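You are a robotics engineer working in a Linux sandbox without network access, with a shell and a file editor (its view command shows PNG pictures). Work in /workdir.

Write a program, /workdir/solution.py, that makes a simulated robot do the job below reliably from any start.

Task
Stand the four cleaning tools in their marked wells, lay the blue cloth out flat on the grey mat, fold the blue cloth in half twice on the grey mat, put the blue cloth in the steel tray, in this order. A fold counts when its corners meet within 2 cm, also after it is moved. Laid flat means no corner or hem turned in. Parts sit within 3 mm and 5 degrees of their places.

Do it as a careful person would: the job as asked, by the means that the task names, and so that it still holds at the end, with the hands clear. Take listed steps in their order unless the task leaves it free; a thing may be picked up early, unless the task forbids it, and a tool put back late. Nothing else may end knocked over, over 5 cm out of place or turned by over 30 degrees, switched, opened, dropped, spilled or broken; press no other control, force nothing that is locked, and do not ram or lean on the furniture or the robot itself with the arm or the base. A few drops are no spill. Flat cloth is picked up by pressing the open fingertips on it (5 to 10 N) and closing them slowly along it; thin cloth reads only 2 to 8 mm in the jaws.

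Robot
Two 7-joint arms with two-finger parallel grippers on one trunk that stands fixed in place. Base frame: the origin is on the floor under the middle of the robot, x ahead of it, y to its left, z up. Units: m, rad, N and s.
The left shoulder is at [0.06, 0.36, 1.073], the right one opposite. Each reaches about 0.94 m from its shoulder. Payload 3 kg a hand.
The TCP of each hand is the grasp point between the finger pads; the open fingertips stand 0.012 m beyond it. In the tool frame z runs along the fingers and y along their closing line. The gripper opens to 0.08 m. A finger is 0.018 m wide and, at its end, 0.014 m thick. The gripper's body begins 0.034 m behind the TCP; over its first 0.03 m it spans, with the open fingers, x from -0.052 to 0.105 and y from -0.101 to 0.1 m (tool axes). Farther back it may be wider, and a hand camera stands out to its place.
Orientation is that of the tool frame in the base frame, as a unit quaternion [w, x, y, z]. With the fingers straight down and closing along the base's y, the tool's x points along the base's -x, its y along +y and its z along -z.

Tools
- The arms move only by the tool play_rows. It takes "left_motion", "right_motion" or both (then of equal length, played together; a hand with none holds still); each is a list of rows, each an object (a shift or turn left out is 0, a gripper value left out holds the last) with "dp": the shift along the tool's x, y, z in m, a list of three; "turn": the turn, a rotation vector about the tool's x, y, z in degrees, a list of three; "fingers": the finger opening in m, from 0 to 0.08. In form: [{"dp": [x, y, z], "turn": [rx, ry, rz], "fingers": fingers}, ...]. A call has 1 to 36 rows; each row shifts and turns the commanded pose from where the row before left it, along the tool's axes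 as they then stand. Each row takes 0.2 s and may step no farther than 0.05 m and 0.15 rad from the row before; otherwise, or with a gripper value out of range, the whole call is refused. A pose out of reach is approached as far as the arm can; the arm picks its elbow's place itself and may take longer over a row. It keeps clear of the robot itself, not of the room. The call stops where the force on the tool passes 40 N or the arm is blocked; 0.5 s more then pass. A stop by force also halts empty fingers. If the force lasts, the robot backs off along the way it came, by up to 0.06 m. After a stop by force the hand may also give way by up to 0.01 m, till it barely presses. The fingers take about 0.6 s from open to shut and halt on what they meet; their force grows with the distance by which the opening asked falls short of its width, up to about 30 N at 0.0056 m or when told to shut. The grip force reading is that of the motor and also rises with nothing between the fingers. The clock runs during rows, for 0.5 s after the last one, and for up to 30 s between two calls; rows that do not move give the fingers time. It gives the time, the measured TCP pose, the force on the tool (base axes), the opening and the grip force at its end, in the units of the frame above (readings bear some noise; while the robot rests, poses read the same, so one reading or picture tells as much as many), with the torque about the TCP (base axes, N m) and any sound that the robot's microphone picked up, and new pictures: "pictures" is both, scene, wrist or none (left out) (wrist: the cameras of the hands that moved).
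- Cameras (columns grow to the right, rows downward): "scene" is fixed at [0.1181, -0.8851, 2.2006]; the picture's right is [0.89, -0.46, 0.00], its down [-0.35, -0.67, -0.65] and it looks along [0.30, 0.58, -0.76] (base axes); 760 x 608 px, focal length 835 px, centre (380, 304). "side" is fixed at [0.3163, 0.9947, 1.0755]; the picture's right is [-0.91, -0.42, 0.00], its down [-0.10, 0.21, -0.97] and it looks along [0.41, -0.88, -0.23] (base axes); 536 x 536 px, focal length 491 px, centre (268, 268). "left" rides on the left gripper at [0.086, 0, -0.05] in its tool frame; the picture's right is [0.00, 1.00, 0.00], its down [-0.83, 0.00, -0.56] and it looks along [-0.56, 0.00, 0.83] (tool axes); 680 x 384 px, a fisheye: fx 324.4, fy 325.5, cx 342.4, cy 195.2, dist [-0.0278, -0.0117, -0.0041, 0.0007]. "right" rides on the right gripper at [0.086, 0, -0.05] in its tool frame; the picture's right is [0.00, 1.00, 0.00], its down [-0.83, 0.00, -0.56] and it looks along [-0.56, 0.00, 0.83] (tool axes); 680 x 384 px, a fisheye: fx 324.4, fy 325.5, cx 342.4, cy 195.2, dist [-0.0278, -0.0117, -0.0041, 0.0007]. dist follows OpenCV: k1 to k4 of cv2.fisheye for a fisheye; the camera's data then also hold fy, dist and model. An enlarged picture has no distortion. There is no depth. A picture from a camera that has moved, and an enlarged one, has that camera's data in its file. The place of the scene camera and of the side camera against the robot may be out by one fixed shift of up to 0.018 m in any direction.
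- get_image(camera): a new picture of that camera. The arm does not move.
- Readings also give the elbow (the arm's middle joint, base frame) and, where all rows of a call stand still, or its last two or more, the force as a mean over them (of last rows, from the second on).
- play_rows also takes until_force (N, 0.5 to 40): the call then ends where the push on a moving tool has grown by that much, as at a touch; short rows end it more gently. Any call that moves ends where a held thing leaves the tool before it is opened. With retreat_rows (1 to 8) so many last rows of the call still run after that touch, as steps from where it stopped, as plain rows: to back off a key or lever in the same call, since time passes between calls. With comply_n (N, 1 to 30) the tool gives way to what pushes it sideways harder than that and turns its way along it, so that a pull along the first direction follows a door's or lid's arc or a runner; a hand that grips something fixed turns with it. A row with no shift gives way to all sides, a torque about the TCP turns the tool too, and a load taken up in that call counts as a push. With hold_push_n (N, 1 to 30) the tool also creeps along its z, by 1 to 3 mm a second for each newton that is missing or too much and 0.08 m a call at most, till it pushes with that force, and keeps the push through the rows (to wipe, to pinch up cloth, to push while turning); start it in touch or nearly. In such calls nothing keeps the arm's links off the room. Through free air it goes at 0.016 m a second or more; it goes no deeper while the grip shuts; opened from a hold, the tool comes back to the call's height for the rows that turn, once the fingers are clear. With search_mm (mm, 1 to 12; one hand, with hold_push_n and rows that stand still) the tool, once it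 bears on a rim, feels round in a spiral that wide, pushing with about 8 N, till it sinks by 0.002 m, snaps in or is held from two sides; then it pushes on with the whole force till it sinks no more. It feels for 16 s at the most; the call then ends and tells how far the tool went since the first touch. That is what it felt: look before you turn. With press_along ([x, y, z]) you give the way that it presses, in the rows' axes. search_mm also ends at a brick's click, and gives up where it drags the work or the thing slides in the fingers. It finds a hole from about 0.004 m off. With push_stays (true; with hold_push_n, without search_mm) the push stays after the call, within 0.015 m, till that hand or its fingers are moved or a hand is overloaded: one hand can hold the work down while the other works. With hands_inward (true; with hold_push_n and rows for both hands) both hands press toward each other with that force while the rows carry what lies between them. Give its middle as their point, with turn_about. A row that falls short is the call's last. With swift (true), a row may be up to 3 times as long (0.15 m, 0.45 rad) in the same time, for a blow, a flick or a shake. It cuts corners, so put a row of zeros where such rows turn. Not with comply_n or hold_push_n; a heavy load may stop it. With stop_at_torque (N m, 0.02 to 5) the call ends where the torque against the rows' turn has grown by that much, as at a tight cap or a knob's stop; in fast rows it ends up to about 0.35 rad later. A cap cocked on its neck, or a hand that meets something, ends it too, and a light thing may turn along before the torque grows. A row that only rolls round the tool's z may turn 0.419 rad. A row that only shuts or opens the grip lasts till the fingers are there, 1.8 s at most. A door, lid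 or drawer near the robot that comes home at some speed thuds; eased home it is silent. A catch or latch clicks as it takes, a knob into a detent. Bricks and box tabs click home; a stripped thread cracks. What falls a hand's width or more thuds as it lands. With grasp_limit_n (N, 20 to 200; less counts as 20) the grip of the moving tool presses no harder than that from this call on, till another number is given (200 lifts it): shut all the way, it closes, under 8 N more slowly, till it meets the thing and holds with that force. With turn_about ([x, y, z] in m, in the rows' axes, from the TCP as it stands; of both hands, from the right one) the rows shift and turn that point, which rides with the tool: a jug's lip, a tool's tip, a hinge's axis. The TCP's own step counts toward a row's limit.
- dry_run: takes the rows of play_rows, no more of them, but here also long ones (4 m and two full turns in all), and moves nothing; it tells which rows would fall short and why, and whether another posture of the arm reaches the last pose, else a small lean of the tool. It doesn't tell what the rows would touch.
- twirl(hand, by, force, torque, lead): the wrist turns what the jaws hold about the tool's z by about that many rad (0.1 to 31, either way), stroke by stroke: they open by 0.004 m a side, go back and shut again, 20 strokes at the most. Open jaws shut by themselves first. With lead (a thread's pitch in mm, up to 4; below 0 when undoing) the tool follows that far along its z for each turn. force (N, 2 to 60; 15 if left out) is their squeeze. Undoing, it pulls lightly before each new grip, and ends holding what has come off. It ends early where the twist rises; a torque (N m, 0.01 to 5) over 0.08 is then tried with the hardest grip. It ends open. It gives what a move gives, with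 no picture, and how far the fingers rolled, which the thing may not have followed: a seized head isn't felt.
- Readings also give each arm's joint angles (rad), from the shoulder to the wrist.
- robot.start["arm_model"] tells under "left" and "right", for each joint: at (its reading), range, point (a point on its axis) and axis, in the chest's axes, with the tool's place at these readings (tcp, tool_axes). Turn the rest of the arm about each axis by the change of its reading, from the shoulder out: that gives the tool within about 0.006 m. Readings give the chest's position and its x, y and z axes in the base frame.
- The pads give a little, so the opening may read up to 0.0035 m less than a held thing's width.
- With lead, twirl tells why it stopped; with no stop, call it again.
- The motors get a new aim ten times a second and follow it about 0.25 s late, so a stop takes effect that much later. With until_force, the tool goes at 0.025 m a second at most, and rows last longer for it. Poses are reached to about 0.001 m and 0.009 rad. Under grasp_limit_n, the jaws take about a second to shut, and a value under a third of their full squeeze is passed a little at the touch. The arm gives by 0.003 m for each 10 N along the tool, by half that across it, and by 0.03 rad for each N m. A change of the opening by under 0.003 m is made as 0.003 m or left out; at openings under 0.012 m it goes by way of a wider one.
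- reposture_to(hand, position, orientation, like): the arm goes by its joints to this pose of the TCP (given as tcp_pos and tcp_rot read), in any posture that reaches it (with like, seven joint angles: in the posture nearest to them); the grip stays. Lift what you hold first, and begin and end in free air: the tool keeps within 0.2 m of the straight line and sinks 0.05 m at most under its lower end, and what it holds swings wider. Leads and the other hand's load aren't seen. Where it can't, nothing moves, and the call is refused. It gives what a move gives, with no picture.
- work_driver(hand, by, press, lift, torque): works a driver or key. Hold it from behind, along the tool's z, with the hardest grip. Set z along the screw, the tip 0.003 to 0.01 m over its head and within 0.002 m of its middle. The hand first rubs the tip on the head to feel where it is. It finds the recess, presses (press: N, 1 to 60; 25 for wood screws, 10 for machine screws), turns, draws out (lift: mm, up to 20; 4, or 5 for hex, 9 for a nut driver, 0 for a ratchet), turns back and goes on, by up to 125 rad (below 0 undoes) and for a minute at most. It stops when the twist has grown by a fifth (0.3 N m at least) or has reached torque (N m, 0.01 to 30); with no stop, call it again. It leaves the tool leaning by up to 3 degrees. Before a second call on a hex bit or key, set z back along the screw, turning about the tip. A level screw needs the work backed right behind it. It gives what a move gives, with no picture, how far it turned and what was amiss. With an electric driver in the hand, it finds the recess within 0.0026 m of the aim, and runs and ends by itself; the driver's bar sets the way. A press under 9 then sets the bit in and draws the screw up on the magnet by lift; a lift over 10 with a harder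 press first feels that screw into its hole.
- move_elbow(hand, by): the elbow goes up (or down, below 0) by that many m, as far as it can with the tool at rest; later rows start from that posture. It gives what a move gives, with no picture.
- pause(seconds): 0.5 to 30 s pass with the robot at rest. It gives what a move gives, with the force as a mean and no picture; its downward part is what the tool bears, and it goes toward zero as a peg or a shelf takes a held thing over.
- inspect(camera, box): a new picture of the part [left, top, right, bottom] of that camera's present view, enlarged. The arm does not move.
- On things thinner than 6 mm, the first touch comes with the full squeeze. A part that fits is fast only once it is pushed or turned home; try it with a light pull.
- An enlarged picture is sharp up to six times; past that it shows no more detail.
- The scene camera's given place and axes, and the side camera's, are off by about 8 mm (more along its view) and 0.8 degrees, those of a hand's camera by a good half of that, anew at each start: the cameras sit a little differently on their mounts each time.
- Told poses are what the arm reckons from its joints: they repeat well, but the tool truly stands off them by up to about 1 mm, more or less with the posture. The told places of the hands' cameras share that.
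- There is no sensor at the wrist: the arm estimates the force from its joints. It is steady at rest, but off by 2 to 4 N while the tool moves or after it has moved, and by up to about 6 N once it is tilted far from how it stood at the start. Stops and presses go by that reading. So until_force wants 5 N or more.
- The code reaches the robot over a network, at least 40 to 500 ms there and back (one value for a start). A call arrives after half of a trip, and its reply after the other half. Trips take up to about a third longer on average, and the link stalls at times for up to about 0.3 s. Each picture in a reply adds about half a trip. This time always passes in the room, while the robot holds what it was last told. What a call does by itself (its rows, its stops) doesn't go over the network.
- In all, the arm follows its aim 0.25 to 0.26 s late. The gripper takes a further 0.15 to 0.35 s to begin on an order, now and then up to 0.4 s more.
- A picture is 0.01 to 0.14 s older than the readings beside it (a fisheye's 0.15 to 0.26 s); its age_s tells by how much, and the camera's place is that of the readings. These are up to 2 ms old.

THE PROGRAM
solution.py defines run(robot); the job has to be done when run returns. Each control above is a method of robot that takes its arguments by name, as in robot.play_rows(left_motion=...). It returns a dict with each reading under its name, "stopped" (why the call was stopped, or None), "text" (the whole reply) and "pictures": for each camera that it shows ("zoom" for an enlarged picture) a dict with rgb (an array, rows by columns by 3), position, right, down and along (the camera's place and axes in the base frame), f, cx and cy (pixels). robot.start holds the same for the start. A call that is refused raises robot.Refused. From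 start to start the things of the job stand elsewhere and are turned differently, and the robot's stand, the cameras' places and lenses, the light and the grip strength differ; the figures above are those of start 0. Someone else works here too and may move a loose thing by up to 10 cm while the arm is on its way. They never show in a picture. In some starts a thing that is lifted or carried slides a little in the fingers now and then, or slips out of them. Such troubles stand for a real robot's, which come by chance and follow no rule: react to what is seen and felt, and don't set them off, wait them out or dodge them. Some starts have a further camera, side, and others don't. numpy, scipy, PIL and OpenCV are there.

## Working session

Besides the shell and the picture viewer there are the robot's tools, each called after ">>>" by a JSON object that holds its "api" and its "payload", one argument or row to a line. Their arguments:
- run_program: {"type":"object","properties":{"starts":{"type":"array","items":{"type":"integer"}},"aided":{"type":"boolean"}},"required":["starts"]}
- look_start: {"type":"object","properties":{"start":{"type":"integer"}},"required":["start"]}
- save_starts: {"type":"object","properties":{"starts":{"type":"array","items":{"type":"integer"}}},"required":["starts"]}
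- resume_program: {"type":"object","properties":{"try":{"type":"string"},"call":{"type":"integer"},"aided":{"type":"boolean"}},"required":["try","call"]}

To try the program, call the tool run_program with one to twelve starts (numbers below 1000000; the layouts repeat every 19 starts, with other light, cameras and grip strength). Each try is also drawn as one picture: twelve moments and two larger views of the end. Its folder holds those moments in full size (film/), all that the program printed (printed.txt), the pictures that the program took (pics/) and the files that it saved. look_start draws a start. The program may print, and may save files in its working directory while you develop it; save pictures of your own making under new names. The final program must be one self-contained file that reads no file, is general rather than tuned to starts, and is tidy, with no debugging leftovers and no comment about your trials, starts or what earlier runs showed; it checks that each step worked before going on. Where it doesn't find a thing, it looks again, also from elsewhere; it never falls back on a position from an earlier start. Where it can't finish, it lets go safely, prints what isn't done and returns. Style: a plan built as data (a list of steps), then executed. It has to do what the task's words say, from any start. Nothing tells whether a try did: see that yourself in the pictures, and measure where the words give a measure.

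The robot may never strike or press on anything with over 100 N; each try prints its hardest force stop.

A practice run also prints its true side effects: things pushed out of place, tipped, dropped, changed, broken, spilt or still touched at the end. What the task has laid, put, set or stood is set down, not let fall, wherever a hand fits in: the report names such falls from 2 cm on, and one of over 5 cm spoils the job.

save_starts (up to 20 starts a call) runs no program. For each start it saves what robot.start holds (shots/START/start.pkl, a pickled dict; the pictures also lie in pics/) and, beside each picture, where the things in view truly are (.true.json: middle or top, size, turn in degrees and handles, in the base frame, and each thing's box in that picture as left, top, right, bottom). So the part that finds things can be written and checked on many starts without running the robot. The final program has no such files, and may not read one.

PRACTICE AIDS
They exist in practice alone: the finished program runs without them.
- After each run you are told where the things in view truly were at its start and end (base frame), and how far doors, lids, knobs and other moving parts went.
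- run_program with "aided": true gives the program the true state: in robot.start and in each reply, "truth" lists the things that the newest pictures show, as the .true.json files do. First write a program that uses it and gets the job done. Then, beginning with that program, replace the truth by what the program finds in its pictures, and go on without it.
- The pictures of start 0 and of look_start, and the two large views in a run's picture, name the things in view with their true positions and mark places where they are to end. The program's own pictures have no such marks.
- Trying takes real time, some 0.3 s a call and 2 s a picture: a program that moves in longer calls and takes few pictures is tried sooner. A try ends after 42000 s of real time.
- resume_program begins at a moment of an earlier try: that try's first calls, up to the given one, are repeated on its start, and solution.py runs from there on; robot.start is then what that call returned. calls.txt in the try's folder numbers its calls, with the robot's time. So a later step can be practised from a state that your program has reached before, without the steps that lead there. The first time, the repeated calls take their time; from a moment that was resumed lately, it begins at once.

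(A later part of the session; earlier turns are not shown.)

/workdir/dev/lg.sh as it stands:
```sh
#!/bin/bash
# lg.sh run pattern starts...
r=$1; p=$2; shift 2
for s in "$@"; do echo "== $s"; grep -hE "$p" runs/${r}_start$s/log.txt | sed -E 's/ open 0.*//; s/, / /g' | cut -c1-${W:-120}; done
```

>>> {"api": "run_program", "payload": {
  "starts": [0,1,2,3,4,5,6,7,8,9,11,14],
  "aided": true
}}

```text
start 0: the program ran to its end; ended at 138 s after 64 calls; force stops 0; side effects: none; picture: runs/020_start0/film.png
truly, at the start (base frame, m): dust blower middle [0.562, 0.526, 0.797], turned 94.0 degrees; dropper bottle middle [0.863, 0.533, 0.785], turned 16.0 degrees; swab tube middle [0.635, 0.5, 0.789], turned -106.0 degrees; lens brush middle [0.76, 0.489, 0.791], turned -67.0 degrees; blue cloth middle [0.635, -0.203, 0.746], its own corners [[0.568, -0.313, 0.741], [0.723, -0.351, 0.741], [0.626, -0.121, 0.749], [0.561, -0.05, 0.741]], 51% lying open; grey mat top [0.718, 0.165, 0.742], turned -90.0 degrees; steel tray top [0.863, -0.16, 0.744], turned -90.0 degrees
truly, at the end (base frame, m): dust blower middle [0.562, 0.526, 0.797], turned 94.0 degrees; dropper bottle middle [0.863, 0.533, 0.785], turned 16.0 degrees; swab tube middle [0.635, 0.5, 0.789], turned -106.0 degrees; lens brush middle [0.76, 0.489, 0.791], turned -67.0 degrees; blue cloth middle [0.854, -0.156, 0.749], its own corners [[0.931, -0.11, 0.745], [0.909, -0.082, 0.749], [0.91, -0.084, 0.748], [0.904, -0.074, 0.749]], 28% lying open; grey mat top [0.718, 0.165, 0.742], turned -90.0 degrees; steel tray top [0.863, -0.16, 0.744], turned -90.0 degrees; steel tray middle [0.863, -0.16, 0.752], turned -90.0 degrees; thumb nut middle [0.718, 0.698, 0.746],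 turned 90.0 degrees

start 1: the program ran to its end; ended at 145 s after 64 calls; force stops 0; side effects: none; picture: runs/020_start1/film.png
truly, at the start (base frame, m): dust blower middle [0.792, 0.562, 0.797], turned 124.0 degrees; dropper bottle middle [0.695, 0.59, 0.785], turned -121.0 degrees; swab tube middle [0.73, 0.542, 0.789], turned -91.0 degrees; lens brush middle [0.694, 0.522, 0.791], turned -84.0 degrees; blue cloth middle [0.565, -0.153, 0.746], its own corners [[0.492, -0.26, 0.741], [0.644, -0.306, 0.741], [0.561, -0.072, 0.749], [0.501, 0.004, 0.741]], 51% lying open; grey mat top [0.668, 0.215, 0.742], turned -90.0 degrees; steel tray top [0.813, -0.11, 0.744], turned -90.0 degrees; steel tray middle [0.813, -0.11, 0.752], turned -90.0 degrees
truly, at the end (base frame, m): dust blower middle [0.792, 0.562, 0.797], turned 124.0 degrees; dropper bottle middle [0.695, 0.59, 0.785], turned -121.0 degrees; swab tube middle [0.73, 0.542, 0.789], turned -91.0 degrees; lens brush middle [0.694, 0.522, 0.791], turned -84.0 degrees; blue cloth middle [0.804, -0.107, 0.748], its own corners [[0.864, -0.042, 0.748], [0.855, -0.03, 0.75], [0.854, -0.032, 0.748], [0.85, -0.022, 0.75]], 27% lying open; grey mat top [0.668, 0.215, 0.742], turned -90.0 degrees; steel tray top [0.813, -0.11, 0.744], turned -90.0 degrees; steel tray middle [0.813, -0.11, 0.752], turned -90.0 degrees; thumb nut middle [0.668, 0.748, 0.746], turned 90.0 degrees; leaflet middle [0.982, 0.278, 0.873], turned -82.0 degrees

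start 2: the program ran to its end; ended at 148 s after 61 calls; force stops 0; side effects: none; picture: runs/020_start2/film.png
truly, at the start (base frame, m): dust blower middle [0.591, 0.404, 0.797], turned 59.0 degrees; dropper bottle middle [0.826, 0.402, 0.785], turned -64.0 degrees; swab tube middle [0.75, 0.365, 0.789], turned -91.0 degrees; lens brush middle [0.688, 0.413, 0.791], turned -91.0 degrees; blue cloth middle [0.591, -0.299, 0.746], its own corners [[0.503, -0.394, 0.741], [0.647, -0.462, 0.741], [0.598, -0.218, 0.75], [0.55, -0.134, 0.741]], 50% lying open; grey mat top [0.718, 0.065, 0.742], turned -90.0 degrees; steel tray top [0.863, -0.26, 0.744], turned -90.0 degrees
truly, at the end (base frame, m): dust blower middle [0.591, 0.404, 0.797], turned 59.0 degrees; dropper bottle middle [0.826, 0.402, 0.785], turned -64.0 degrees; swab tube middle [0.75, 0.365, 0.789], turned -91.0 degrees; lens brush middle [0.688, 0.413, 0.791], turned -91.0 degrees; blue cloth middle [0.856, -0.25, 0.748], its own corners [[0.95, -0.235, 0.745], [0.911, -0.169, 0.747], [0.912, -0.173, 0.746], [0.904, -0.17, 0.745]], 30% lying open; grey mat top [0.718, 0.065, 0.742], turned -90.0 degrees; steel tray top [0.863, -0.26, 0.744], turned -90.0 degrees; steel tray middle [0.863, -0.26, 0.752], turned -90.0 degrees; thumb nut middle [0.718, 0.598, 0.746], turned 90.0 degrees

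start 3: the program ran to its end; ended at 130 s after 63 calls; force stops 0; side effects: none; picture: runs/020_start3/film.png
truly, at the start (base frame, m): dust blower middle [0.575, 0.518, 0.797], turned 129.0 degrees; dropper bottle middle [0.842, 0.517, 0.785], turned 152.0 degrees; swab tube middle [0.763, 0.512, 0.789], turned -84.0 degrees; lens brush middle [0.635, 0.493, 0.791], turned -96.0 degrees; blue cloth middle [0.601, -0.191, 0.746], its own corners [[0.514, -0.286, 0.741], [0.659, -0.353, 0.741], [0.609, -0.109, 0.749], [0.559, -0.026, 0.741]], 51% lying open; grey mat top [0.718, 0.165, 0.742], turned -90.0 degrees; steel tray top [0.863, -0.16, 0.744], turned -90.0 degrees; steel tray middle [0.863, -0.16, 0.752], turned -90.0 degrees
truly, at the end (base frame, m): dust blower middle [0.575, 0.518, 0.797], turned 129.0 degrees; dropper bottle middle [0.842, 0.517, 0.785], turned 152.0 degrees; swab tube middle [0.763, 0.512, 0.789], turned -84.0 degrees; lens brush middle [0.635, 0.493, 0.791], turned -96.0 degrees; blue cloth middle [0.858, -0.155, 0.748], its own corners [[0.917, -0.098, 0.752], [0.913, -0.089, 0.75], [0.915, -0.074, 0.749], [0.912, -0.076, 0.748]], 27% lying open; grey mat top [0.718, 0.165, 0.742], turned -90.0 degrees; steel tray top [0.863, -0.16, 0.744], turned -90.0 degrees; steel tray middle [0.863, -0.16, 0.752], turned -90.0 degrees; thumb nut middle [0.718, 0.698, 0.746], turned 90.0 degrees

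start 4: the program ran to its end; ended at 134 s after 61 calls; force stops 0; side effects: none; picture: runs/020_start4/film.png
truly, at the start (base frame, m): dust blower middle [0.569, 0.405, 0.797], turned 84.0 degrees; dropper bottle middle [0.563, 0.329, 0.785], turned 33.0 degrees; swab tube middle [0.782, 0.365, 0.789], turned -86.0 degrees; lens brush middle [0.655, 0.413, 0.791], turned -71.0 degrees; blue cloth middle [0.621, -0.301, 0.746], its own corners [[0.561, -0.415, 0.741], [0.718, -0.443, 0.741], [0.607, -0.22, 0.749], [0.539, -0.152, 0.741]], 51% lying open; grey mat top [0.718, 0.065, 0.742], turned -90.0 degrees; steel tray top [0.863, -0.26, 0.744], turned -90.0 degrees; thumb nut middle [0.718, 0.598, 0.746], turned 90.0 degrees; thumb nut middle [0.788, 0.598, 0.746], turned 90.0 degrees
truly, at the end (base frame, m): dust blower middle [0.569, 0.405, 0.797], turned 84.0 degrees; dropper bottle middle [0.563, 0.329, 0.785], turned 33.0 degrees; swab tube middle [0.782, 0.365, 0.789], turned -86.0 degrees; lens brush middle [0.655, 0.413, 0.791], turned -71.0 degrees; blue cloth middle [0.849, -0.248, 0.748], its own corners [[0.914, -0.195, 0.746], [0.9, -0.169, 0.749], [0.9, -0.17, 0.747], [0.899, -0.171, 0.746]], 27% lying open; grey mat top [0.718, 0.065, 0.742], turned -90.0 degrees; steel tray top [0.863, -0.26, 0.744], turned -90.0 degrees; steel tray middle [0.863, -0.26, 0.752], turned -90.0 degrees; thumb nut middle [0.718, 0.598, 0.746], turned 90.0 degrees

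start 5: the program ran to its end; ended at 147 s after 63 calls; force stops 0; side effects: none; picture: runs/020_start5/film.png
truly, at the start (base frame, m): dust blower middle [0.397, 0.436, 0.797], turned -87.0 degrees; dropper bottle middle [0.774, 0.473, 0.785], turned 68.0 degrees; swab tube middle [0.562, 0.49, 0.789], turned -58.0 degrees; lens brush middle [0.464, 0.42, 0.791], turned -97.0 degrees; blue cloth middle [0.434, -0.216, 0.746], its own corners [[0.363, -0.328, 0.741], [0.521, -0.365, 0.741], [0.426, -0.135, 0.749], [0.362, -0.062, 0.741]], 51% lying open; grey mat top [0.568, 0.115, 0.742], turned -90.0 degrees; steel tray top [0.713, -0.21, 0.744], turned -90.0 degrees; steel tray middle [0.713, -0.21, 0.752], turned -90.0 degrees
truly, at the end (base frame, m): dust blower middle [0.397, 0.436, 0.797], turned -87.0 degrees; dropper bottle middle [0.774, 0.473, 0.785], turned 68.0 degrees; swab tube middle [0.562, 0.49, 0.789], turned -58.0 degrees; lens brush middle [0.464, 0.42, 0.791], turned -97.0 degrees; blue cloth middle [0.699, -0.205, 0.748], its own corners [[0.747, -0.132, 0.748], [0.733, -0.124, 0.748], [0.738, -0.115, 0.748], [0.736, -0.116, 0.747]], 27% lying open; grey mat top [0.568, 0.115, 0.742], turned -90.0 degrees; steel tray top [0.713, -0.21, 0.744], turned -90.0 degrees; steel tray middle [0.713, -0.21, 0.752], turned -90.0 degrees; thumb nut middle [0.568, 0.648, 0.746], turned 90.0 degrees

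start 6: the program ran to its end; ended at 156 s after 63 calls; force stops 0; side effects: none; picture: runs/020_start6/film.png
truly, at the start (base frame, m): dust blower middle [0.578, 0.46, 0.797], turned 70.0 degrees; dropper bottle middle [0.649, 0.495, 0.785], turned -121.0 degrees; swab tube middle [0.854, 0.47, 0.789], turned -86.0 degrees; lens brush middle [0.752, 0.453, 0.791], turned -117.0 degrees; blue cloth middle [0.628, -0.226, 0.746], its own corners [[0.56, -0.337, 0.741], [0.715, -0.374, 0.741], [0.619, -0.145, 0.749], [0.555, -0.073, 0.741]], 52% lying open; grey mat top [0.768, 0.115, 0.742], turned -90.0 degrees; steel tray top [0.913, -0.21, 0.744], turned -90.0 degrees; steel tray middle [0.913, -0.21, 0.752], turned -90.0 degrees
truly, at the end (base frame, m): dust blower middle [0.578, 0.46, 0.797], turned 70.0 degrees; dropper bottle middle [0.649, 0.495, 0.785], turned -121.0 degrees; swab tube middle [0.854, 0.47, 0.789], turned -86.0 degrees; lens brush middle [0.752, 0.453, 0.791], turned -117.0 degrees; blue cloth middle [0.908, -0.205, 0.748], its own corners [[0.841, -0.13, 0.749], [0.854, -0.154, 0.763], [0.86, -0.122, 0.745], [0.854, -0.139, 0.745]], 27% lying open; grey mat top [0.768, 0.115, 0.742], turned -90.0 degrees; steel tray top [0.913, -0.21, 0.744], turned -90.0 degrees; steel tray middle [0.913, -0.21, 0.752], turned -90.0 degrees; leaflet middle [1.075, 0.167, 0.873], turned -90.0 degrees; thumb nut middle [0.768, 0.648, 0.746], turned 90.0 degrees

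start 7: the program ran to its end; ended at 144 s after 62 calls; force stops 0; side effects: none; picture: runs/020_start7/film.png
truly, at the start (base frame, m): dust blower middle [0.524, 0.376, 0.797], turned -86.0 degrees; dropper bottle middle [0.614, 0.437, 0.785], turned 36.0 degrees; swab tube middle [0.744, 0.397, 0.789], turned -72.0 degrees; lens brush middle [0.681, 0.405, 0.791], turned -58.0 degrees; blue cloth middle [0.537, -0.288, 0.746], its own corners [[0.483, -0.405, 0.741], [0.641, -0.425, 0.741], [0.52, -0.208, 0.749], [0.447, -0.144, 0.741]], 51% lying open; grey mat top [0.618, 0.065, 0.742], turned -90.0 degrees; steel tray top [0.763, -0.26, 0.744], turned -90.0 degrees; steel tray middle [0.763, -0.26, 0.752], turned -90.0 degrees
truly, at the end (base frame, m): dust blower middle [0.524, 0.376, 0.797], turned -86.0 degrees; dropper bottle middle [0.614, 0.437, 0.785], turned 36.0 degrees; swab tube middle [0.744, 0.397, 0.789], turned -72.0 degrees; lens brush middle [0.681, 0.405, 0.791], turned -58.0 degrees; blue cloth middle [0.751, -0.252, 0.748], its own corners [[0.67, -0.209, 0.751], [0.671, -0.221, 0.751], [0.682, -0.186, 0.745], [0.674, -0.198, 0.746]], 27% lying open; grey mat top [0.618, 0.065, 0.742], turned -90.0 degrees; steel tray top [0.763, -0.26, 0.744], turned -90.0 degrees; steel tray middle [0.763, -0.26, 0.752], turned -90.0 degrees; thumb nut middle [0.618, 0.598, 0.746], turned 90.0 degrees

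start 8: the program ran to its end; ended at 138 s after 61 calls; force stops 0; side effects: none; picture: runs/020_start8/film.png
truly, at the start (base frame, m): dust blower middle [0.487, 0.431, 0.797], turned 128.0 degrees; dropper bottle middle [0.734, 0.407, 0.785], turned 43.0 degrees; swab tube middle [0.601, 0.435, 0.789], turned -103.0 degrees; lens brush middle [0.631, 0.381, 0.791], turned -92.0 degrees; blue cloth middle [0.497, -0.282, 0.746], its own corners [[0.449, -0.404, 0.741], [0.609, -0.413, 0.741], [0.475, -0.204, 0.749], [0.398, -0.144, 0.741]], 51% lying open; grey mat top [0.618, 0.065, 0.742], turned -90.0 degrees; steel tray top [0.763, -0.26, 0.744], turned -90.0 degrees; thumb nut middle [0.618, 0.598, 0.746], turned 90.0 degrees; steel tray middle [0.763, -0.26, 0.752], turned -90.0 degrees; thumb nut middle [0.688, 0.598, 0.746], turned 90.0 degrees; thumb nut middle [0.758, 0.598, 0.746], turned 90.0 degrees
truly, at the end (base frame, m): dust blower middle [0.487, 0.431, 0.797], turned 128.0 degrees; dropper bottle middle [0.734, 0.407, 0.785], turned 43.0 degrees; swab tube middle [0.601, 0.435, 0.789], turned -103.0 degrees; lens brush middle [0.631, 0.381, 0.791], turned -92.0 degrees; blue cloth middle [0.753, -0.258, 0.749], its own corners [[0.689, -0.188, 0.754], [0.689, -0.22, 0.752], [0.69, -0.182, 0.745], [0.678, -0.201, 0.745]], 26% lying open; grey mat top [0.618, 0.065, 0.742], turned -90.0 degrees; steel tray top [0.763, -0.26, 0.744], turned -90.0 degrees; steel tray middle [0.763, -0.26, 0.752], turned -90.0 degrees; thumb nut middle [0.618, 0.598, 0.746], turned 90.0 degrees

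start 9: the program ran to its end; ended at 134 s after 62 calls; force stops 0; side effects: none; picture: runs/020_start9/film.png
truly, at the start (base frame, m): dust blower middle [0.561, 0.563, 0.797], turned -99.0 degrees; dropper bottle middle [0.784, 0.497, 0.785], turned -113.0 degrees; swab tube middle [0.84, 0.432, 0.789], turned -56.0 degrees; lens brush middle [0.601, 0.491, 0.791], turned -64.0 degrees; blue cloth middle [0.548, -0.184, 0.746], its own corners [[0.459, -0.277, 0.741], [0.601, -0.348, 0.741], [0.558, -0.103, 0.749], [0.511, -0.019, 0.741]], 51% lying open; grey mat top [0.668, 0.165, 0.742], turned -90.0 degrees; steel tray top [0.813, -0.16, 0.744], turned -90.0 degrees; steel tray middle [0.813, -0.16, 0.752], turned -90.0 degrees; thumb nut middle [0.668, 0.698, 0.746], turned 90.0 degrees
truly, at the end (base frame, m): dust blower middle [0.561, 0.563, 0.797], turned -99.0 degrees; dropper bottle middle [0.784, 0.497, 0.785], turned -113.0 degrees; swab tube middle [0.84, 0.432, 0.789], turned -56.0 degrees; lens brush middle [0.601, 0.491, 0.791], turned -64.0 degrees; blue cloth middle [0.801, -0.155, 0.748], its own corners [[0.726, -0.095, 0.754], [0.762, -0.137, 0.748], [0.74, -0.08, 0.745], [0.733, -0.097, 0.745]], 27% lying open; grey mat top [0.668, 0.165, 0.742], turned -90.0 degrees; steel tray top [0.813, -0.16, 0.744], turned -90.0 degrees; steel tray middle [0.813, -0.16, 0.752], turned -90.0 degrees; thumb nut middle [0.668, 0.698, 0.746], turned 90.0 degrees

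start 11: the program ran to its end; ended at 135 s after 63 calls; force stops 0; side effects: none; picture: runs/020_start11/film.png
truly, at the start (base frame, m): dust blower middle [0.499, 0.408, 0.797], turned 115.0 degrees; dropper bottle middle [0.567, 0.418, 0.785], turned 75.0 degrees; swab tube middle [0.844, 0.401, 0.789], turned -60.0 degrees; lens brush middle [0.719, 0.486, 0.791], turned -106.0 degrees; blue cloth middle [0.551, -0.213, 0.746], its own corners [[0.476, -0.318, 0.741], [0.627, -0.367, 0.741], [0.552, -0.127, 0.746], [0.489, -0.054, 0.743]], 51% lying open; grey mat top [0.668, 0.115, 0.742], turned -90.0 degrees; steel tray top [0.813, -0.21, 0.744], turned -90.0 degrees; steel tray middle [0.813, -0.21, 0.752], turned -90.0 degrees; thumb nut middle [0.668, 0.648, 0.746], turned 90.0 degrees; thumb nut middle [0.738, 0.648, 0.746], turned 90.0 degrees
truly, at the end (base frame, m): dust blower middle [0.499, 0.408, 0.797], turned 115.0 degrees; dropper bottle middle [0.567, 0.418, 0.785], turned 75.0 degrees; swab tube middle [0.844, 0.401, 0.789], turned -60.0 degrees; lens brush middle [0.719, 0.486, 0.791], turned -106.0 degrees; blue cloth middle [0.616, 0.055, 0.746], its own corners [[0.532, 0.086, 0.757], [0.615, 0.032, 0.745], [0.521, 0.085, 0.743], [0.531, 0.072, 0.744]], 29% lying open; grey mat top [0.668, 0.115, 0.742], turned -90.0 degrees; steel tray top [0.813, -0.21, 0.744], turned -90.0 degrees; steel tray middle [0.813, -0.21, 0.752], turned -90.0 degrees; thumb nut middle [0.668, 0.648, 0.746], turned 90.0 degrees

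start 14: the program ran to its end; ended at 144 s after 62 calls; force stops 0; side effects: none; picture: runs/020_start14/film.png
truly, at the start (base frame, m): dust blower middle [0.789, 0.495, 0.797], turned -8.0 degrees; dropper bottle middle [0.702, 0.55, 0.785], turned 155.0 degrees; swab tube middle [0.646, 0.509, 0.789], turned -107.0 degrees; lens brush middle [0.524, 0.487, 0.791], turned -70.0 degrees; blue cloth middle [0.539, -0.182, 0.746], its own corners [[0.468, -0.293, 0.741], [0.624, -0.333, 0.741], [0.533, -0.1, 0.749], [0.469, -0.028, 0.741]], 51% lying open; grey mat top [0.618, 0.165, 0.742], turned -90.0 degrees; steel tray top [0.763, -0.16, 0.744], turned -90.0 degrees; thumb nut middle [0.618, 0.698, 0.746], turned 90.0 degrees; thumb nut middle [0.688, 0.698, 0.746], turned 90.0 degrees; steel tray middle [0.763, -0.16, 0.752], turned -90.0 degrees; thumb nut middle [0.758, 0.698, 0.746], turned 90.0 degrees
truly, at the end (base frame, m): dust blower middle [0.789, 0.495, 0.797], turned -8.0 degrees; dropper bottle middle [0.702, 0.55, 0.785], turned 155.0 degrees; swab tube middle [0.646, 0.509, 0.789], turned -107.0 degrees; lens brush middle [0.524, 0.487, 0.791], turned -70.0 degrees; blue cloth middle [0.742, -0.158, 0.749], its own corners [[0.694, -0.082, 0.755], [0.737, -0.152, 0.75], [0.679, -0.079, 0.745], [0.674, -0.101, 0.745]], 25% lying open; grey mat top [0.618, 0.165, 0.742], turned -90.0 degrees; steel tray top [0.763, -0.16, 0.744], turned -90.0 degrees; steel tray middle [0.763, -0.16, 0.752], turned -90.0 degrees; thumb nut middle [0.618, 0.698, 0.746], turned 90.0 degrees; leaflet middle [0.921, 0.233, 0.873], turned -88.0 degrees
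```

```bash
cd /workdir; W=105 dev/lg.sh 020 '^var|^GAPS|^REL (FOLD2|slide|STROKED|closed3|mid|rim|in|TRAY)|CRASH' 0 1 2 3 4 5 6 7 8 9 11 14
```

```text
== 0
var (1 0.05 0.0018 0.025 3 0.79 1 0)
GAPS FOLD1 01 (3 3) 32 (5 5) max 276 276 z [0.746 0.747 0.748 0.747]
REL FOLD2 u [6 5 4 -2] v [11 -7 0 -1] z [8 3 1 1] max 19
REL slide u [7 4 3 -2] v [5 -12 -6 -6] z [4 3 0 0] max 17
REL slide u [5 4 2 -3] v [-1 -19 -12 -12] z [3 3 1 0] max 18
REL STROKED u [4 3 2 -3] v [-2 -19 -12 -12] z [4 3 1 1] max 17
REL closed3 u [11 6 3 -1] v [17 -7 -1 -1] z [3 3 1 1] max 24
REL mid u [-99 -130 -131 -135] v [321 334 331 329] z [0 2 1 1] max 37
REL rim u [4 -22 -23 -29] v [214 236 235 236] z [0 3 2 2] max 40
REL in u [67 46 47 41] v [47 76 75 85] z [2 6 5 6] max 46
REL TRAY u [68 46 47 41] v [50 78 76 86] z [2 6 5 6] max 45
== 1
var (1 0.05 0.0012 0.069 5 0.8 1 0)
GAPS FOLD1 01 (3 3) 32 (5 5) max 277 277 z [0.746 0.747 0.748 0.747]
REL FOLD2 u [4 3 3 -2] v [11 -8 0 0] z [5 3 1 1] max 19
REL slide u [4 3 3 -2] v [6 -12 -4 -5] z [5 2 1 0] max 18
REL slide u [4 3 3 -2] v [-1 -19 -11 -12] z [5 2 1 0] max 18
REL STROKED u [5 3 3 -2] v [-1 -19 -11 -12] z [5 2 1 1] max 18
REL closed3 u [1 -5 -3 -8] v [-1 -20 -11 -13] z [5 2 1 0] max 20
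REL mid u [-135 -150 -151 -155] v [317 323 319 316] z [3 2 1 1] max 20
REL rim u [-19 -31 -33 -39] v [223 233 231 230] z [3 3 1 1] max 21
REL in u [50 42 41 37] v [67 79 78 88] z [5 7 5 7] max 25
REL TRAY u [51 42 41 37] v [68 80 78 88] z [5 7 5 7] max 24
== 2
var (1 0.055 0.0018 0.025 5 0.8 1 15)
GAPS FOLD1 01 (5 5) 32 (5 5) max 278 278 z [0.746 0.747 0.749 0.748]
REL FOLD2 u [6 3 4 -3] v [22 -8 2 -2] z [3 4 2 2] max 30
REL slide u [8 4 5 -2] v [18 -12 -2 -6] z [2 4 1 2] max 30
REL slide u [8 4 6 -2] v [12 -17 -8 -11] z [2 3 1 2] max 29
REL STROKED u [7 3 5 -3] v [12 -17 -8 -11] z [2 3 1 2] max 29
REL closed3 u [14 3 4 -4] v [22 -16 -7 -11] z [0 2 1 0] max 40
REL mid u [-78 -139 -132 -140] v [309 333 330 327] z [0 3 1 0] max 66
REL rim u [31 -19 -15 -23] v [189 240 235 235] z [0 3 1 0] max 71
REL in u [87 49 49 41] v [23 91 87 90] z [2 4 3 2] max 81
REL TRAY u [87 48 49 41] v [25 91 87 90] z [2 4 3 2] max 80
== 3
var (1 0.045 0.0018 0.045 3 0.79 0 0)
GAPS FOLD1 01 (4 4) 32 (5 5) max 277 277 z [0.743 0.743 0.749 0.747]
REL FOLD2 u [-1 0 2 -2] v [8 0 -1 0] z [9 5 4 2] max 11
REL slide u [-1 -1 2 -3] v [2 -5 -6 -5] z [4 5 3 1] max 9
REL slide u [-1 0 2 -3] v [-4 -11 -13 -11] z [5 5 3 1] max 10
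REL STROKED u [-2 -1 2 -3] v [-4 -12 -13 -11] z [7 5 3 2] max 11
REL closed3 u [5 5 8 3] v [7 -3 -4 -3] z [7 5 3 1] max 12
REL mid u [-115 -123 -120 -123] v [322 329 337 333] z [7 5 4 2] max 16
REL rim u [-12 -17 -14 -18] v [226 235 244 240] z [7 5 4 2] max 18
REL in u [54 50 52 49] v [62 70 86 84] z [9 7 6 5] max 24
REL TRAY u [54 50 52 49] v [62 71 86 84] z [9 7 6 5] max 24
== 4
var (1 0.05 0.0012 0.045 8 0.785 1 0)
GAPS FOLD1 01 (2 2) 32 (4 5) max 277 277 z [0.747 0.747 0.749 0.747]
REL FOLD2 u [6 7 2 -1] v [11 -2 0 0] z [6 4 2 2] max 14
REL slide u [7 8 3 0] v [7 -5 -3 -3] z [3 2 1 0] max 13
REL slide u [8 9 4 0] v [1 -11 -9 -9] z [3 2 0 0] max 14
REL STROKED u [7 8 3 0] v [1 -11 -9 -9] z [3 2 1 1] max 13
REL closed3 u [2 -5 -9 -13] v [3 -21 -18 -19] z [3 2 1 1] max 26
REL mid u [-123 -148 -148 -151] v [321 337 334 332] z [2 3 2 1] max 30
REL rim u [-21 -39 -41 -44] v [227 250 247 246] z [2 3 2 1] max 30
REL in u [50 37 37 36] v [64 91 90 89] z [3 6 5 4] max 30
REL TRAY u [51 37 37 36] v [65 91 90 89] z [3 6 4 3] max 30
== 5
var (1 0.05 0.0018 0.069 3 0.8 1 20)
GAPS FOLD1 01 (1 1) 32 (6 6) max 276 276 z [0.746 0.747 0.749 0.747]
REL FOLD2 u [2 2 4 -2] v [8 2 -1 0] z [3 3 2 1] max 9
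REL slide u [3 2 4 -1] v [3 -3 -6 -5] z [3 2 1 0] max 9
REL slide u [3 2 4 -1] v [-3 -9 -12 -11] z [3 2 1 0] max 9
REL STROKED u [3 2 4 -1] v [-2 -9 -12 -11] z [3 2 2 1] max 10
REL closed3 u [-3 -8 -7 -12] v [1 -13 -16 -14] z [2 2 2 1] max 18
REL mid u [-149 -164 -164 -166] v [321 323 332 327] z [2 3 2 1] max 19
REL rim u [-51 -65 -64 -67] v [226 230 239 235] z [2 3 2 1] max 18
REL in u [34 21 25 23] v [76 84 95 94] z [5 5 5 4] max 21
REL TRAY u [34 20 25 23] v [78 86 95 94] z [5 5 5 4] max 19
== 6
var (-1 0.05 0.0018 0.025 3 0.79 1 0)
GAPS FOLD1 01 (33 34) 32 (6 6) max 285 286 z [0.751 0.743 0.743 0.744]
REL FOLD2 u [15 -8 1 0] v [-9 23 -3 2] z [12 25 0 1] max 41
REL slide u [16 -5 1 2] v [-11 13 -5 1] z [8 18 0 0] max 33
REL slide u [15 -6 0 2] v [-17 7 -10 -5] z [10 18 0 0] max 33
REL STROKED u [15 -3 0 1] v [-17 7 -10 -5] z [7 19 0 0] max 33
REL closed3 u [18 -4 3 3] v [-10 14 -5 0] z [7 21 0 0] max 36
REL mid u [-245 -212 -232 -229] v [243 234 249 244] z [8 20 0 0] max 36
REL rim u [-139 -117 -125 -125] v [203 184 203 196] z [7 18 0 1] max 31
REL in u [-73 -59 -53 -59] v [79 54 88 71] z [6 20 2 2] max 39
REL TRAY u [-72 -59 -53 -59] v [80 56 88 71] z [6 20 2 2] max 37
== 7
var (-1 0.05 0.0012 0.069 5 0.8 1 20)
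GAPS FOLD1 01 (4 4) 32 (0 1) max 276 276 z [0.743 0.743 0.743 0.744]
REL FOLD2 u [-2 -1 0 2] v [0 7 0 0] z [8 11 0 0] max 13
REL slide u [-1 -1 1 3] v [-5 2 -5 -5] z [8 11 0 0] max 14
REL slide u [-1 0 1 4] v [-12 -4 -11 -12] z [8 11 0 0] max 14
REL STROKED u [0 1 1 4] v [-11 -4 -11 -12] z [8 11 0 0] max 14
REL closed3 u [-13 -12 -12 -9] v [-12 -3 -12 -13] z [8 10 0 0] max 14
REL mid u [-244 -234 -249 -251] v [235 223 240 238] z [7 8 0 0] max 24
REL rim u [-157 -150 -162 -164] v [148 135 153 151] z [6 5 0 0] max 22
REL in u [-91 -90 -81 -89] v [49 35 74 62] z [7 8 2 3] max 40
REL TRAY u [-93 -92 -81 -89] v [51 39 74 62] z [8 8 2 3] max 37
== 8
var (-1 0.055 0.0018 0.025 5 0.8 1 0)
GAPS FOLD1 01 (3 3) 32 (2 2) max 277 277 z [0.743 0.743 0.743 0.743]
REL FOLD2 u [-10 -7 0 2] v [-13 17 0 -1] z [12 18 0 0] max 31
REL slide u [-9 -5 -1 3] v [-19 6 -5 -6] z [3 2 -1 1] max 25
REL slide u [-9 -5 -2 3] v [-25 1 -10 -12] z [3 2 -1 0] max 26
REL STROKED u [-10 -5 -2 2] v [-24 1 -11 -12] z [9 10 0 0] max 26
REL closed3 u [-6 1 2 6] v [-15 11 -1 -2] z [8 9 0 0] max 27
REL mid u [-235 -218 -236 -237] v [262 228 249 244] z [9 6 0 0] max 38
REL rim u [-139 -127 -143 -146] v [185 151 172 169] z [9 6 0 0] max 36
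REL in u [-74 -73 -73 -85] v [72 37 78 59] z [11 9 2 2] max 42
REL TRAY u [-74 -74 -73 -85] v [72 40 78 59] z [11 9 2 2] max 39
== 9
var (-1 0.045 0.0018 0.045 3 0.79 0 0)
GAPS FOLD1 01 (21 21) 32 (7 7) max 284 284 z [0.744 0.743 0.743 0.744]
REL FOLD2 u [0 -45 1 1] v [-8 49 -4 3] z [16 13 0 1] max 73
REL slide u [0 -32 1 2] v [-14 26 -9 -2] z [14 1 0 0] max 53
REL slide u [-1 -33 0 2] v [-20 19 -15 -8] z [13 1 0 0] max 52
REL STROKED u [0 -33 0 2] v [-20 21 -15 -9] z [13 3 0 0] max 53
REL closed3 u [5 -28 4 6] v [-17 23 -13 -6] z [13 3 0 0] max 53
REL mid u [-228 -175 -227 -223] v [227 218 228 222] z [14 3 0 0] max 55
REL rim u [-147 -101 -147 -145] v [176 151 176 169] z [15 3 0 0] max 54
REL in u [-87 -50 -73 -80] v [65 23 80 63] z [11 5 2 2] max 62
REL TRAY u [-87 -51 -73 -80] v [65 23 80 63] z [11 5 2 2] max 61
== 11
var (-1 0.045 0.0018 0.069 3 0.8 1 15)
GAPS FOLD1 01 (26 26) 32 (16 16) max 288 288 z [0.743 0.743 0.743 0.745]
REL FOLD2 u [-7 -50 3 0] v [-3 89 -8 8] z [13 3 0 1] max 111
REL slide u [-7 -51 3 0] v [-8 80 -13 3] z [14 2 0 1] max 108
REL slide u [-7 -51 3 0] v [-14 74 -19 -2] z [14 2 0 1] max 108
REL STROKED u [-7 -50 3 0] v [-14 74 -19 -2] z [14 2 0 1] max 107
REL closed3 u [5 -38 15 13] v [-22 67 -26 -10] z [13 2 0 1] max 108
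REL mid u [-281 -198 -292 -282] v [296 242 295 282] z [14 2 0 1] max 108
REL rim u [-281 -198 -292 -282] v [296 242 295 282] z [14 2 0 1] max 108
REL in u [-281 -198 -292 -282] v [296 242 295 282] z [14 2 0 1] max 108
REL TRAY u [-281 -198 -292 -282] v [296 242 295 282] z [14 2 0 1] max 108
== 14
var (-1 0.05 0.0012 0.045 8 0.785 1 0)
GAPS FOLD1 01 (13 13) 32 (9 9) max 283 283 z [0.744 0.743 0.743 0.743]
REL FOLD2 u [-21 -51 -1 2] v [-14 76 -5 5] z [11 3 0 0] max 96
REL slide u [-28 -65 -6 -4] v [-24 41 -17 -7] z [14 2 0 0] max 82
REL slide u [-27 -64 -6 -3] v [-29 35 -23 -13] z [14 2 0 0] max 81
REL STROKED u [-27 -62 -6 -3] v [-30 42 -23 -13] z [12 3 0 0] max 85
REL closed3 u [-1 -38 20 23] v [-23 49 -14 -3] z [12 6 0 0] max 86
REL mid u [-219 -141 -233 -227] v [252 219 234 222] z [11 6 0 0] max 93
REL rim u [-139 -72 -157 -153] v [187 139 172 158] z [12 11 0 1] max 92
REL in u [-67 -24 -84 -89] v [76 5 81 59] z [12 9 2 2] max 97
REL TRAY u [-69 -26 -84 -89] v [78 8 81 59] z [12 7 2 2] max 93
```

```bash
cd /workdir; ls; ls dev; wc -l dev/*.py; cat dev/base.py
```

```text
dev
pics
runs
shots
solution.py
start0
base.py
base2.py
base3.py
base4.py
base5.py
base6.py
base7.py
crop.py
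lg.sh
m.py
m0.jpg
m1.jpg
m2.jpg
m3.jpg
mk.sh
mont.py
o.jpg
o2.jpg
sumr.py
tr.py
zm.py
  140 dev/base.py
  134 dev/base2.py
  119 dev/base3.py
   61 dev/base4.py
   79 dev/base5.py
   35 dev/base6.py
   67 dev/base7.py
    7 dev/crop.py
   12 dev/m.py
   11 dev/mont.py
   12 dev/sumr.py
   12 dev/tr.py
    7 dev/zm.py
  696 total
import numpy as np, cv2, pickle
from scipy.spatial.transform import Rotation as Rot
def quat2R(q): return Rot.from_quat([q[1],q[2],q[3],q[0]]).as_matrix()
DOWN=np.diag([-1.,1,-1])
def ori(yaw=0,pitch=0,roll=0):
    return Rot.from_euler('z',yaw,degrees=True).as_matrix()@DOWN@Rot.from_euler('y',pitch,degrees=True).as_matrix()@Rot.from_euler('x',roll,degrees=True).as_matrix()
class Bot:
    def __init__(s,robot): s.r=robot; s.last=robot.start
    def pose(s,h): return np.array(s.last[h+'_tcp_pos']),quat2R(s.last[h+'_tcp_rot'])
    def rows(s,p,R,p1,R1,n,f=None):
        rv=Rot.from_matrix(R.T@R1).as_rotvec()/n; out=[]
        for i in range(n):
            row={'dp':(R.T@((p1-p)/n)).tolist(),'turn':np.degrees(rv).tolist()}
            if f is not None: row['fingers']=f
            out.append(row); R=R@Rot.from_rotvec(rv).as_matrix()
        return out
    def go(s,step=0.04,pictures='none',kw={},**t):
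        n=1;P={}
        for h,v in t.items():
            p,R=s.pose(h); p1=np.array(v[0],float) if v[0] is not None else p; R1=v[1] if v[1] is not None else R
            n=max(n,int(np.ceil(np.linalg.norm(p1-p)/step)),int(np.ceil(Rot.from_matrix(R.T@R1).magnitude()/0.13))); P[h]=(p,R,p1,R1,v[2] if len(v)>2 else None)
        rows={h:s.rows(*v[:4],n,v[4]) for h,v in P.items()}
        for k in range(0,n,36):
            a={h+'_motion':r[k:k+36] for h,r in rows.items()}
            s.last=s.r.play_rows(**a,pictures=pictures if k+36>=n else 'none',**kw)
            if s.last['stopped']: print('stopped',s.last['stopped']); break
        return s.last
import time
T0=time.time()
def tr(r): return {t['name']:t for t in r['truth']}
def st(r,tag,hs=('left','right')):
    s=f"[{time.time()-T0:.0f}s t={r.get('time_s')}] {tag}:"
    for h in hs: s+=f" {h[0]} p{r[h+'_tcp_pos']} F{r[h+'_force']} o{r[h+'_opening']} g{r[h+'_grasp_force']}"
    if r['stopped']: s+=' STOP '+str(r['stopped'])
    print(s)
    extra=[l for l in r['text'].split('\n') if not l.startswith(('time_s','left_','right_','chest','left joints','right joints'))]
    if extra: print('    ',extra)
    if 'truth' in r:
        for t in r['truth']:
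            if t['name']=='blue cloth': print('     cloth',t['own_corners'],t['lies_open'],t['top_z'])
def play(b,pictures='none',**kw):
    b.last=b.r.play_rows(pictures=pictures,**kw); return b.last
def zoom(b,cam,P,size):
    c=b.r.start['pictures'][cam] if cam in b.r.start.get('pictures',{}) else CAMS.get(cam)
    if c is None: c=CAMS[cam]=b.r.get_image(camera=cam)['pictures'][cam]
    d=np.array(P)-c['position']; z=d@c['along']; u=c['cx']+c['f']*(d@c['right'])/z; v=c['cy']+c['f']*(d@c['down'])/z; r=c['f']*size/z/2
    H,W=c['rgb'].shape[:2]
    return b.r.inspect(camera=cam,box=[int(max(0,u-r)),int(max(0,v-r)),int(min(W,u+r)),int(min(H,v+r))])
CAMS={}
def ori2(yaw=0,lean=0,az=0):
    """yaw about vertical; fingers then lean by `lean` degrees toward azimuth az"""
    a=np.radians(az); ax=np.array([np.sin(a),-np.cos(a),0])
    return Rot.from_rotvec(ax*np.radians(lean)).as_matrix()@ori(yaw)
def path(b,ways,ns,pictures='none',**kw):
    """ways: {hand:[(p,R[,f]),...]}, ns rows per segment"""
    rows={}
    for h,W in ways.items():
        p,R=b.pose(h); rows[h]=[]
        for w,n in zip(W,ns):
            p1=np.array(w[0],float); R1=w[1] if w[1] is not None else R
            rows[h]+=b.rows(p,R,p1,R1,n,w[2] if len(w)>2 else None); p,R=p1,R1
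    N=sum(ns)
    for k in range(0,N,36):
        b.last=b.r.play_rows(**{h+'_motion':r[k:k+36] for h,r in rows.items()},pictures=pictures if k+36>=N else 'none',**kw)
        if b.last['stopped']: break
    return b.last
def both(hs,rows): return {h+'_motion':rows for h in hs}
def closing(w,step=0.004):
    fs=list(np.arange(w-step,SHUT[0]+0.0035,-step))+[SHUT[0]]*4 if not SHUT[0] else list(np.arange(w-step,0.0119,-step))+[SHUT[0]]*5
    return [{'fingers':float(f),'dp':[0.00002*(-1)**i,0,0]} for i,f in enumerate(fs)]
LR=('left','right')
SHUT=[0.0]
V=lambda *a: np.array(a,float)

LAYOUT={(0.562, 0.526): 0, (0.792, 0.562): 1, (0.591, 0.404): 2, (0.575, 0.518): 3, (0.569, 0.405): 4, (0.397, 0.436): 5, (0.578, 0.46): 6, (0.524, 0.376): 7, (0.487, 0.431): 8, (0.561, 0.563): 9, (0.597, 0.4): 10, (0.499, 0.408): 11, (0.453, 0.434): 12, (0.578, 0.412): 13, (0.789, 0.495): 14, (0.574, 0.466): 15, (0.798, 0.401): 16, (0.543, 0.456): 17, (0.717, 0.352): 18}

import builtins
def print(*a):
    with open('log.txt','a') as f: builtins.print(*a,file=f)
def layout(robot): return LAYOUT.get(tuple(tr(robot.start)['dust blower']['centre'][:2]))
Z=V(0,0,1)
def corners(b):
    for t in b.last['truth']:
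        if t['name']=='blue cloth':
            C=np.array(t['own_corners']); C[:,2]=0; return C
def matc(robot):
    T=tr(robot.start); m=np.array(T['grey mat'].get('top') or T['grey mat']['centre']); m[2]=0; return m
def unit(v): return v/np.linalg.norm(v)
SH={'left':V(0.06,0.36,1.073),'right':V(0.06,-0.36,1.073)}
def wrist(h,p,R):
    z=R[:,2]; q=p-0.207*z-SH[h]; a=q@z; return np.hypot(a,np.linalg.norm(q-a*z)-0.088)
def reach(h,p,yaw,lim=0.70):
    d=p-SH[h]; az=np.degrees(np.arctan2(d[1],d[0]))
    for l in range(0,50,2):
        R=ori2(yaw,l,az)
        if wrist(h,p,R)<lim: break
    return R
def yawof(v): return np.degrees(np.arctan2(v[1],v[0]))
def drive(b,rows,pictures='none',**kw):
    N=len(next(iter(rows.values()))); k=0
    import re
    while k<N:
        r=play(b,pictures if k+36>=N else 'none',**{h+'_motion':x[k:k+36] for h,x in rows.items()},**kw)
        if r['stopped']:
            st(r,'  stop'); mm=re.search(r'row (\d+)',r['stopped']); k+=int(mm.group(1)) if mm else 36
        else: k+=36
    return b.last
def pinch(b,G,w,mode,push=7,pics='wrist'):
    hs=list(G)
    st(b.go(**{h:(G[h][0]+0.759*Z,G[h][1],w) for h in hs}),'near',hs)
    st(play(b,**both(hs,[{}]*4),hold_push_n=push,pictures=pics),'press',hs)
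    if mode=='step': rows=closing(w)
    elif mode=='pure': rows=[{'fingers':float(f)} for f in (w*0.75,w*0.5,w*0.25,0)]
    else: rows=[{'fingers':0.0},{},{}]
    st(drive(b,{h:rows for h in hs},pics,hold_push_n=push,**({'grasp_limit_n':30} if mode=='limit' else {})),'close',hs)
def path2(b,ways,ns,pictures='none',**kw):
    rows={h:[] for h in ways}; cur={h:b.pose(h) for h in ways}
    for k,n in enumerate(ns):
        nxt={h:(np.array(W[k][0],float),W[k][1] if W[k][1] is not None else cur[h][1]) for h,W in ways.items()}
        for h in ways: n=max(n,int(np.ceil(np.linalg.norm(nxt[h][0]-cur[h][0])/0.049)),int(np.ceil(Rot.from_matrix(cur[h][1].T@nxt[h][1]).magnitude()/0.145)))
        for h,W in ways.items(): rows[h]+=b.rows(*cur[h],*nxt[h],n,W[k][2] if len(W[k])>2 else None)
        cur=nxt
    return drive(b,rows,pictures,**kw)
def pinch2(b,site,w,tail,push,pics='wrist',tries=3,step=0.004):
    """site(h)-> hem point, inward n, R"""
    todo=list(site(None)); G={}
    for t in range(tries):
        for h in todo:
            p,n,R=site(h); G[h]=(p+(tail+w/2)*n,R)
        b.go(**{h:(G[h][0]+0.775*Z,G[h][1],w) for h in todo})
        b.go(**{h:(G[h][0]+0.757*Z,G[h][1],w) for h in todo},step=0.01)
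        for k in range(3):
            play(b,**both(todo,[{}]*4),hold_push_n=push)
            if min(b.last[h+'_force'][2] for h in todo)>push-2: break
        st(b.last,'press',todo)
        st(drive(b,{h:closing(w,step) for h in todo},pics,hold_push_n=push),'close',todo)
        print('PINCH',t,w,tail,push,{h:b.last[h+'_opening'] for h in todo})
        todo=[h for h in todo if b.last[h+'_opening']<0.0008]
        if not todo: return G
        b.go(**{h:(G[h][0]+0.775*Z,G[h][1],w) for h in todo},step=0.01)
```

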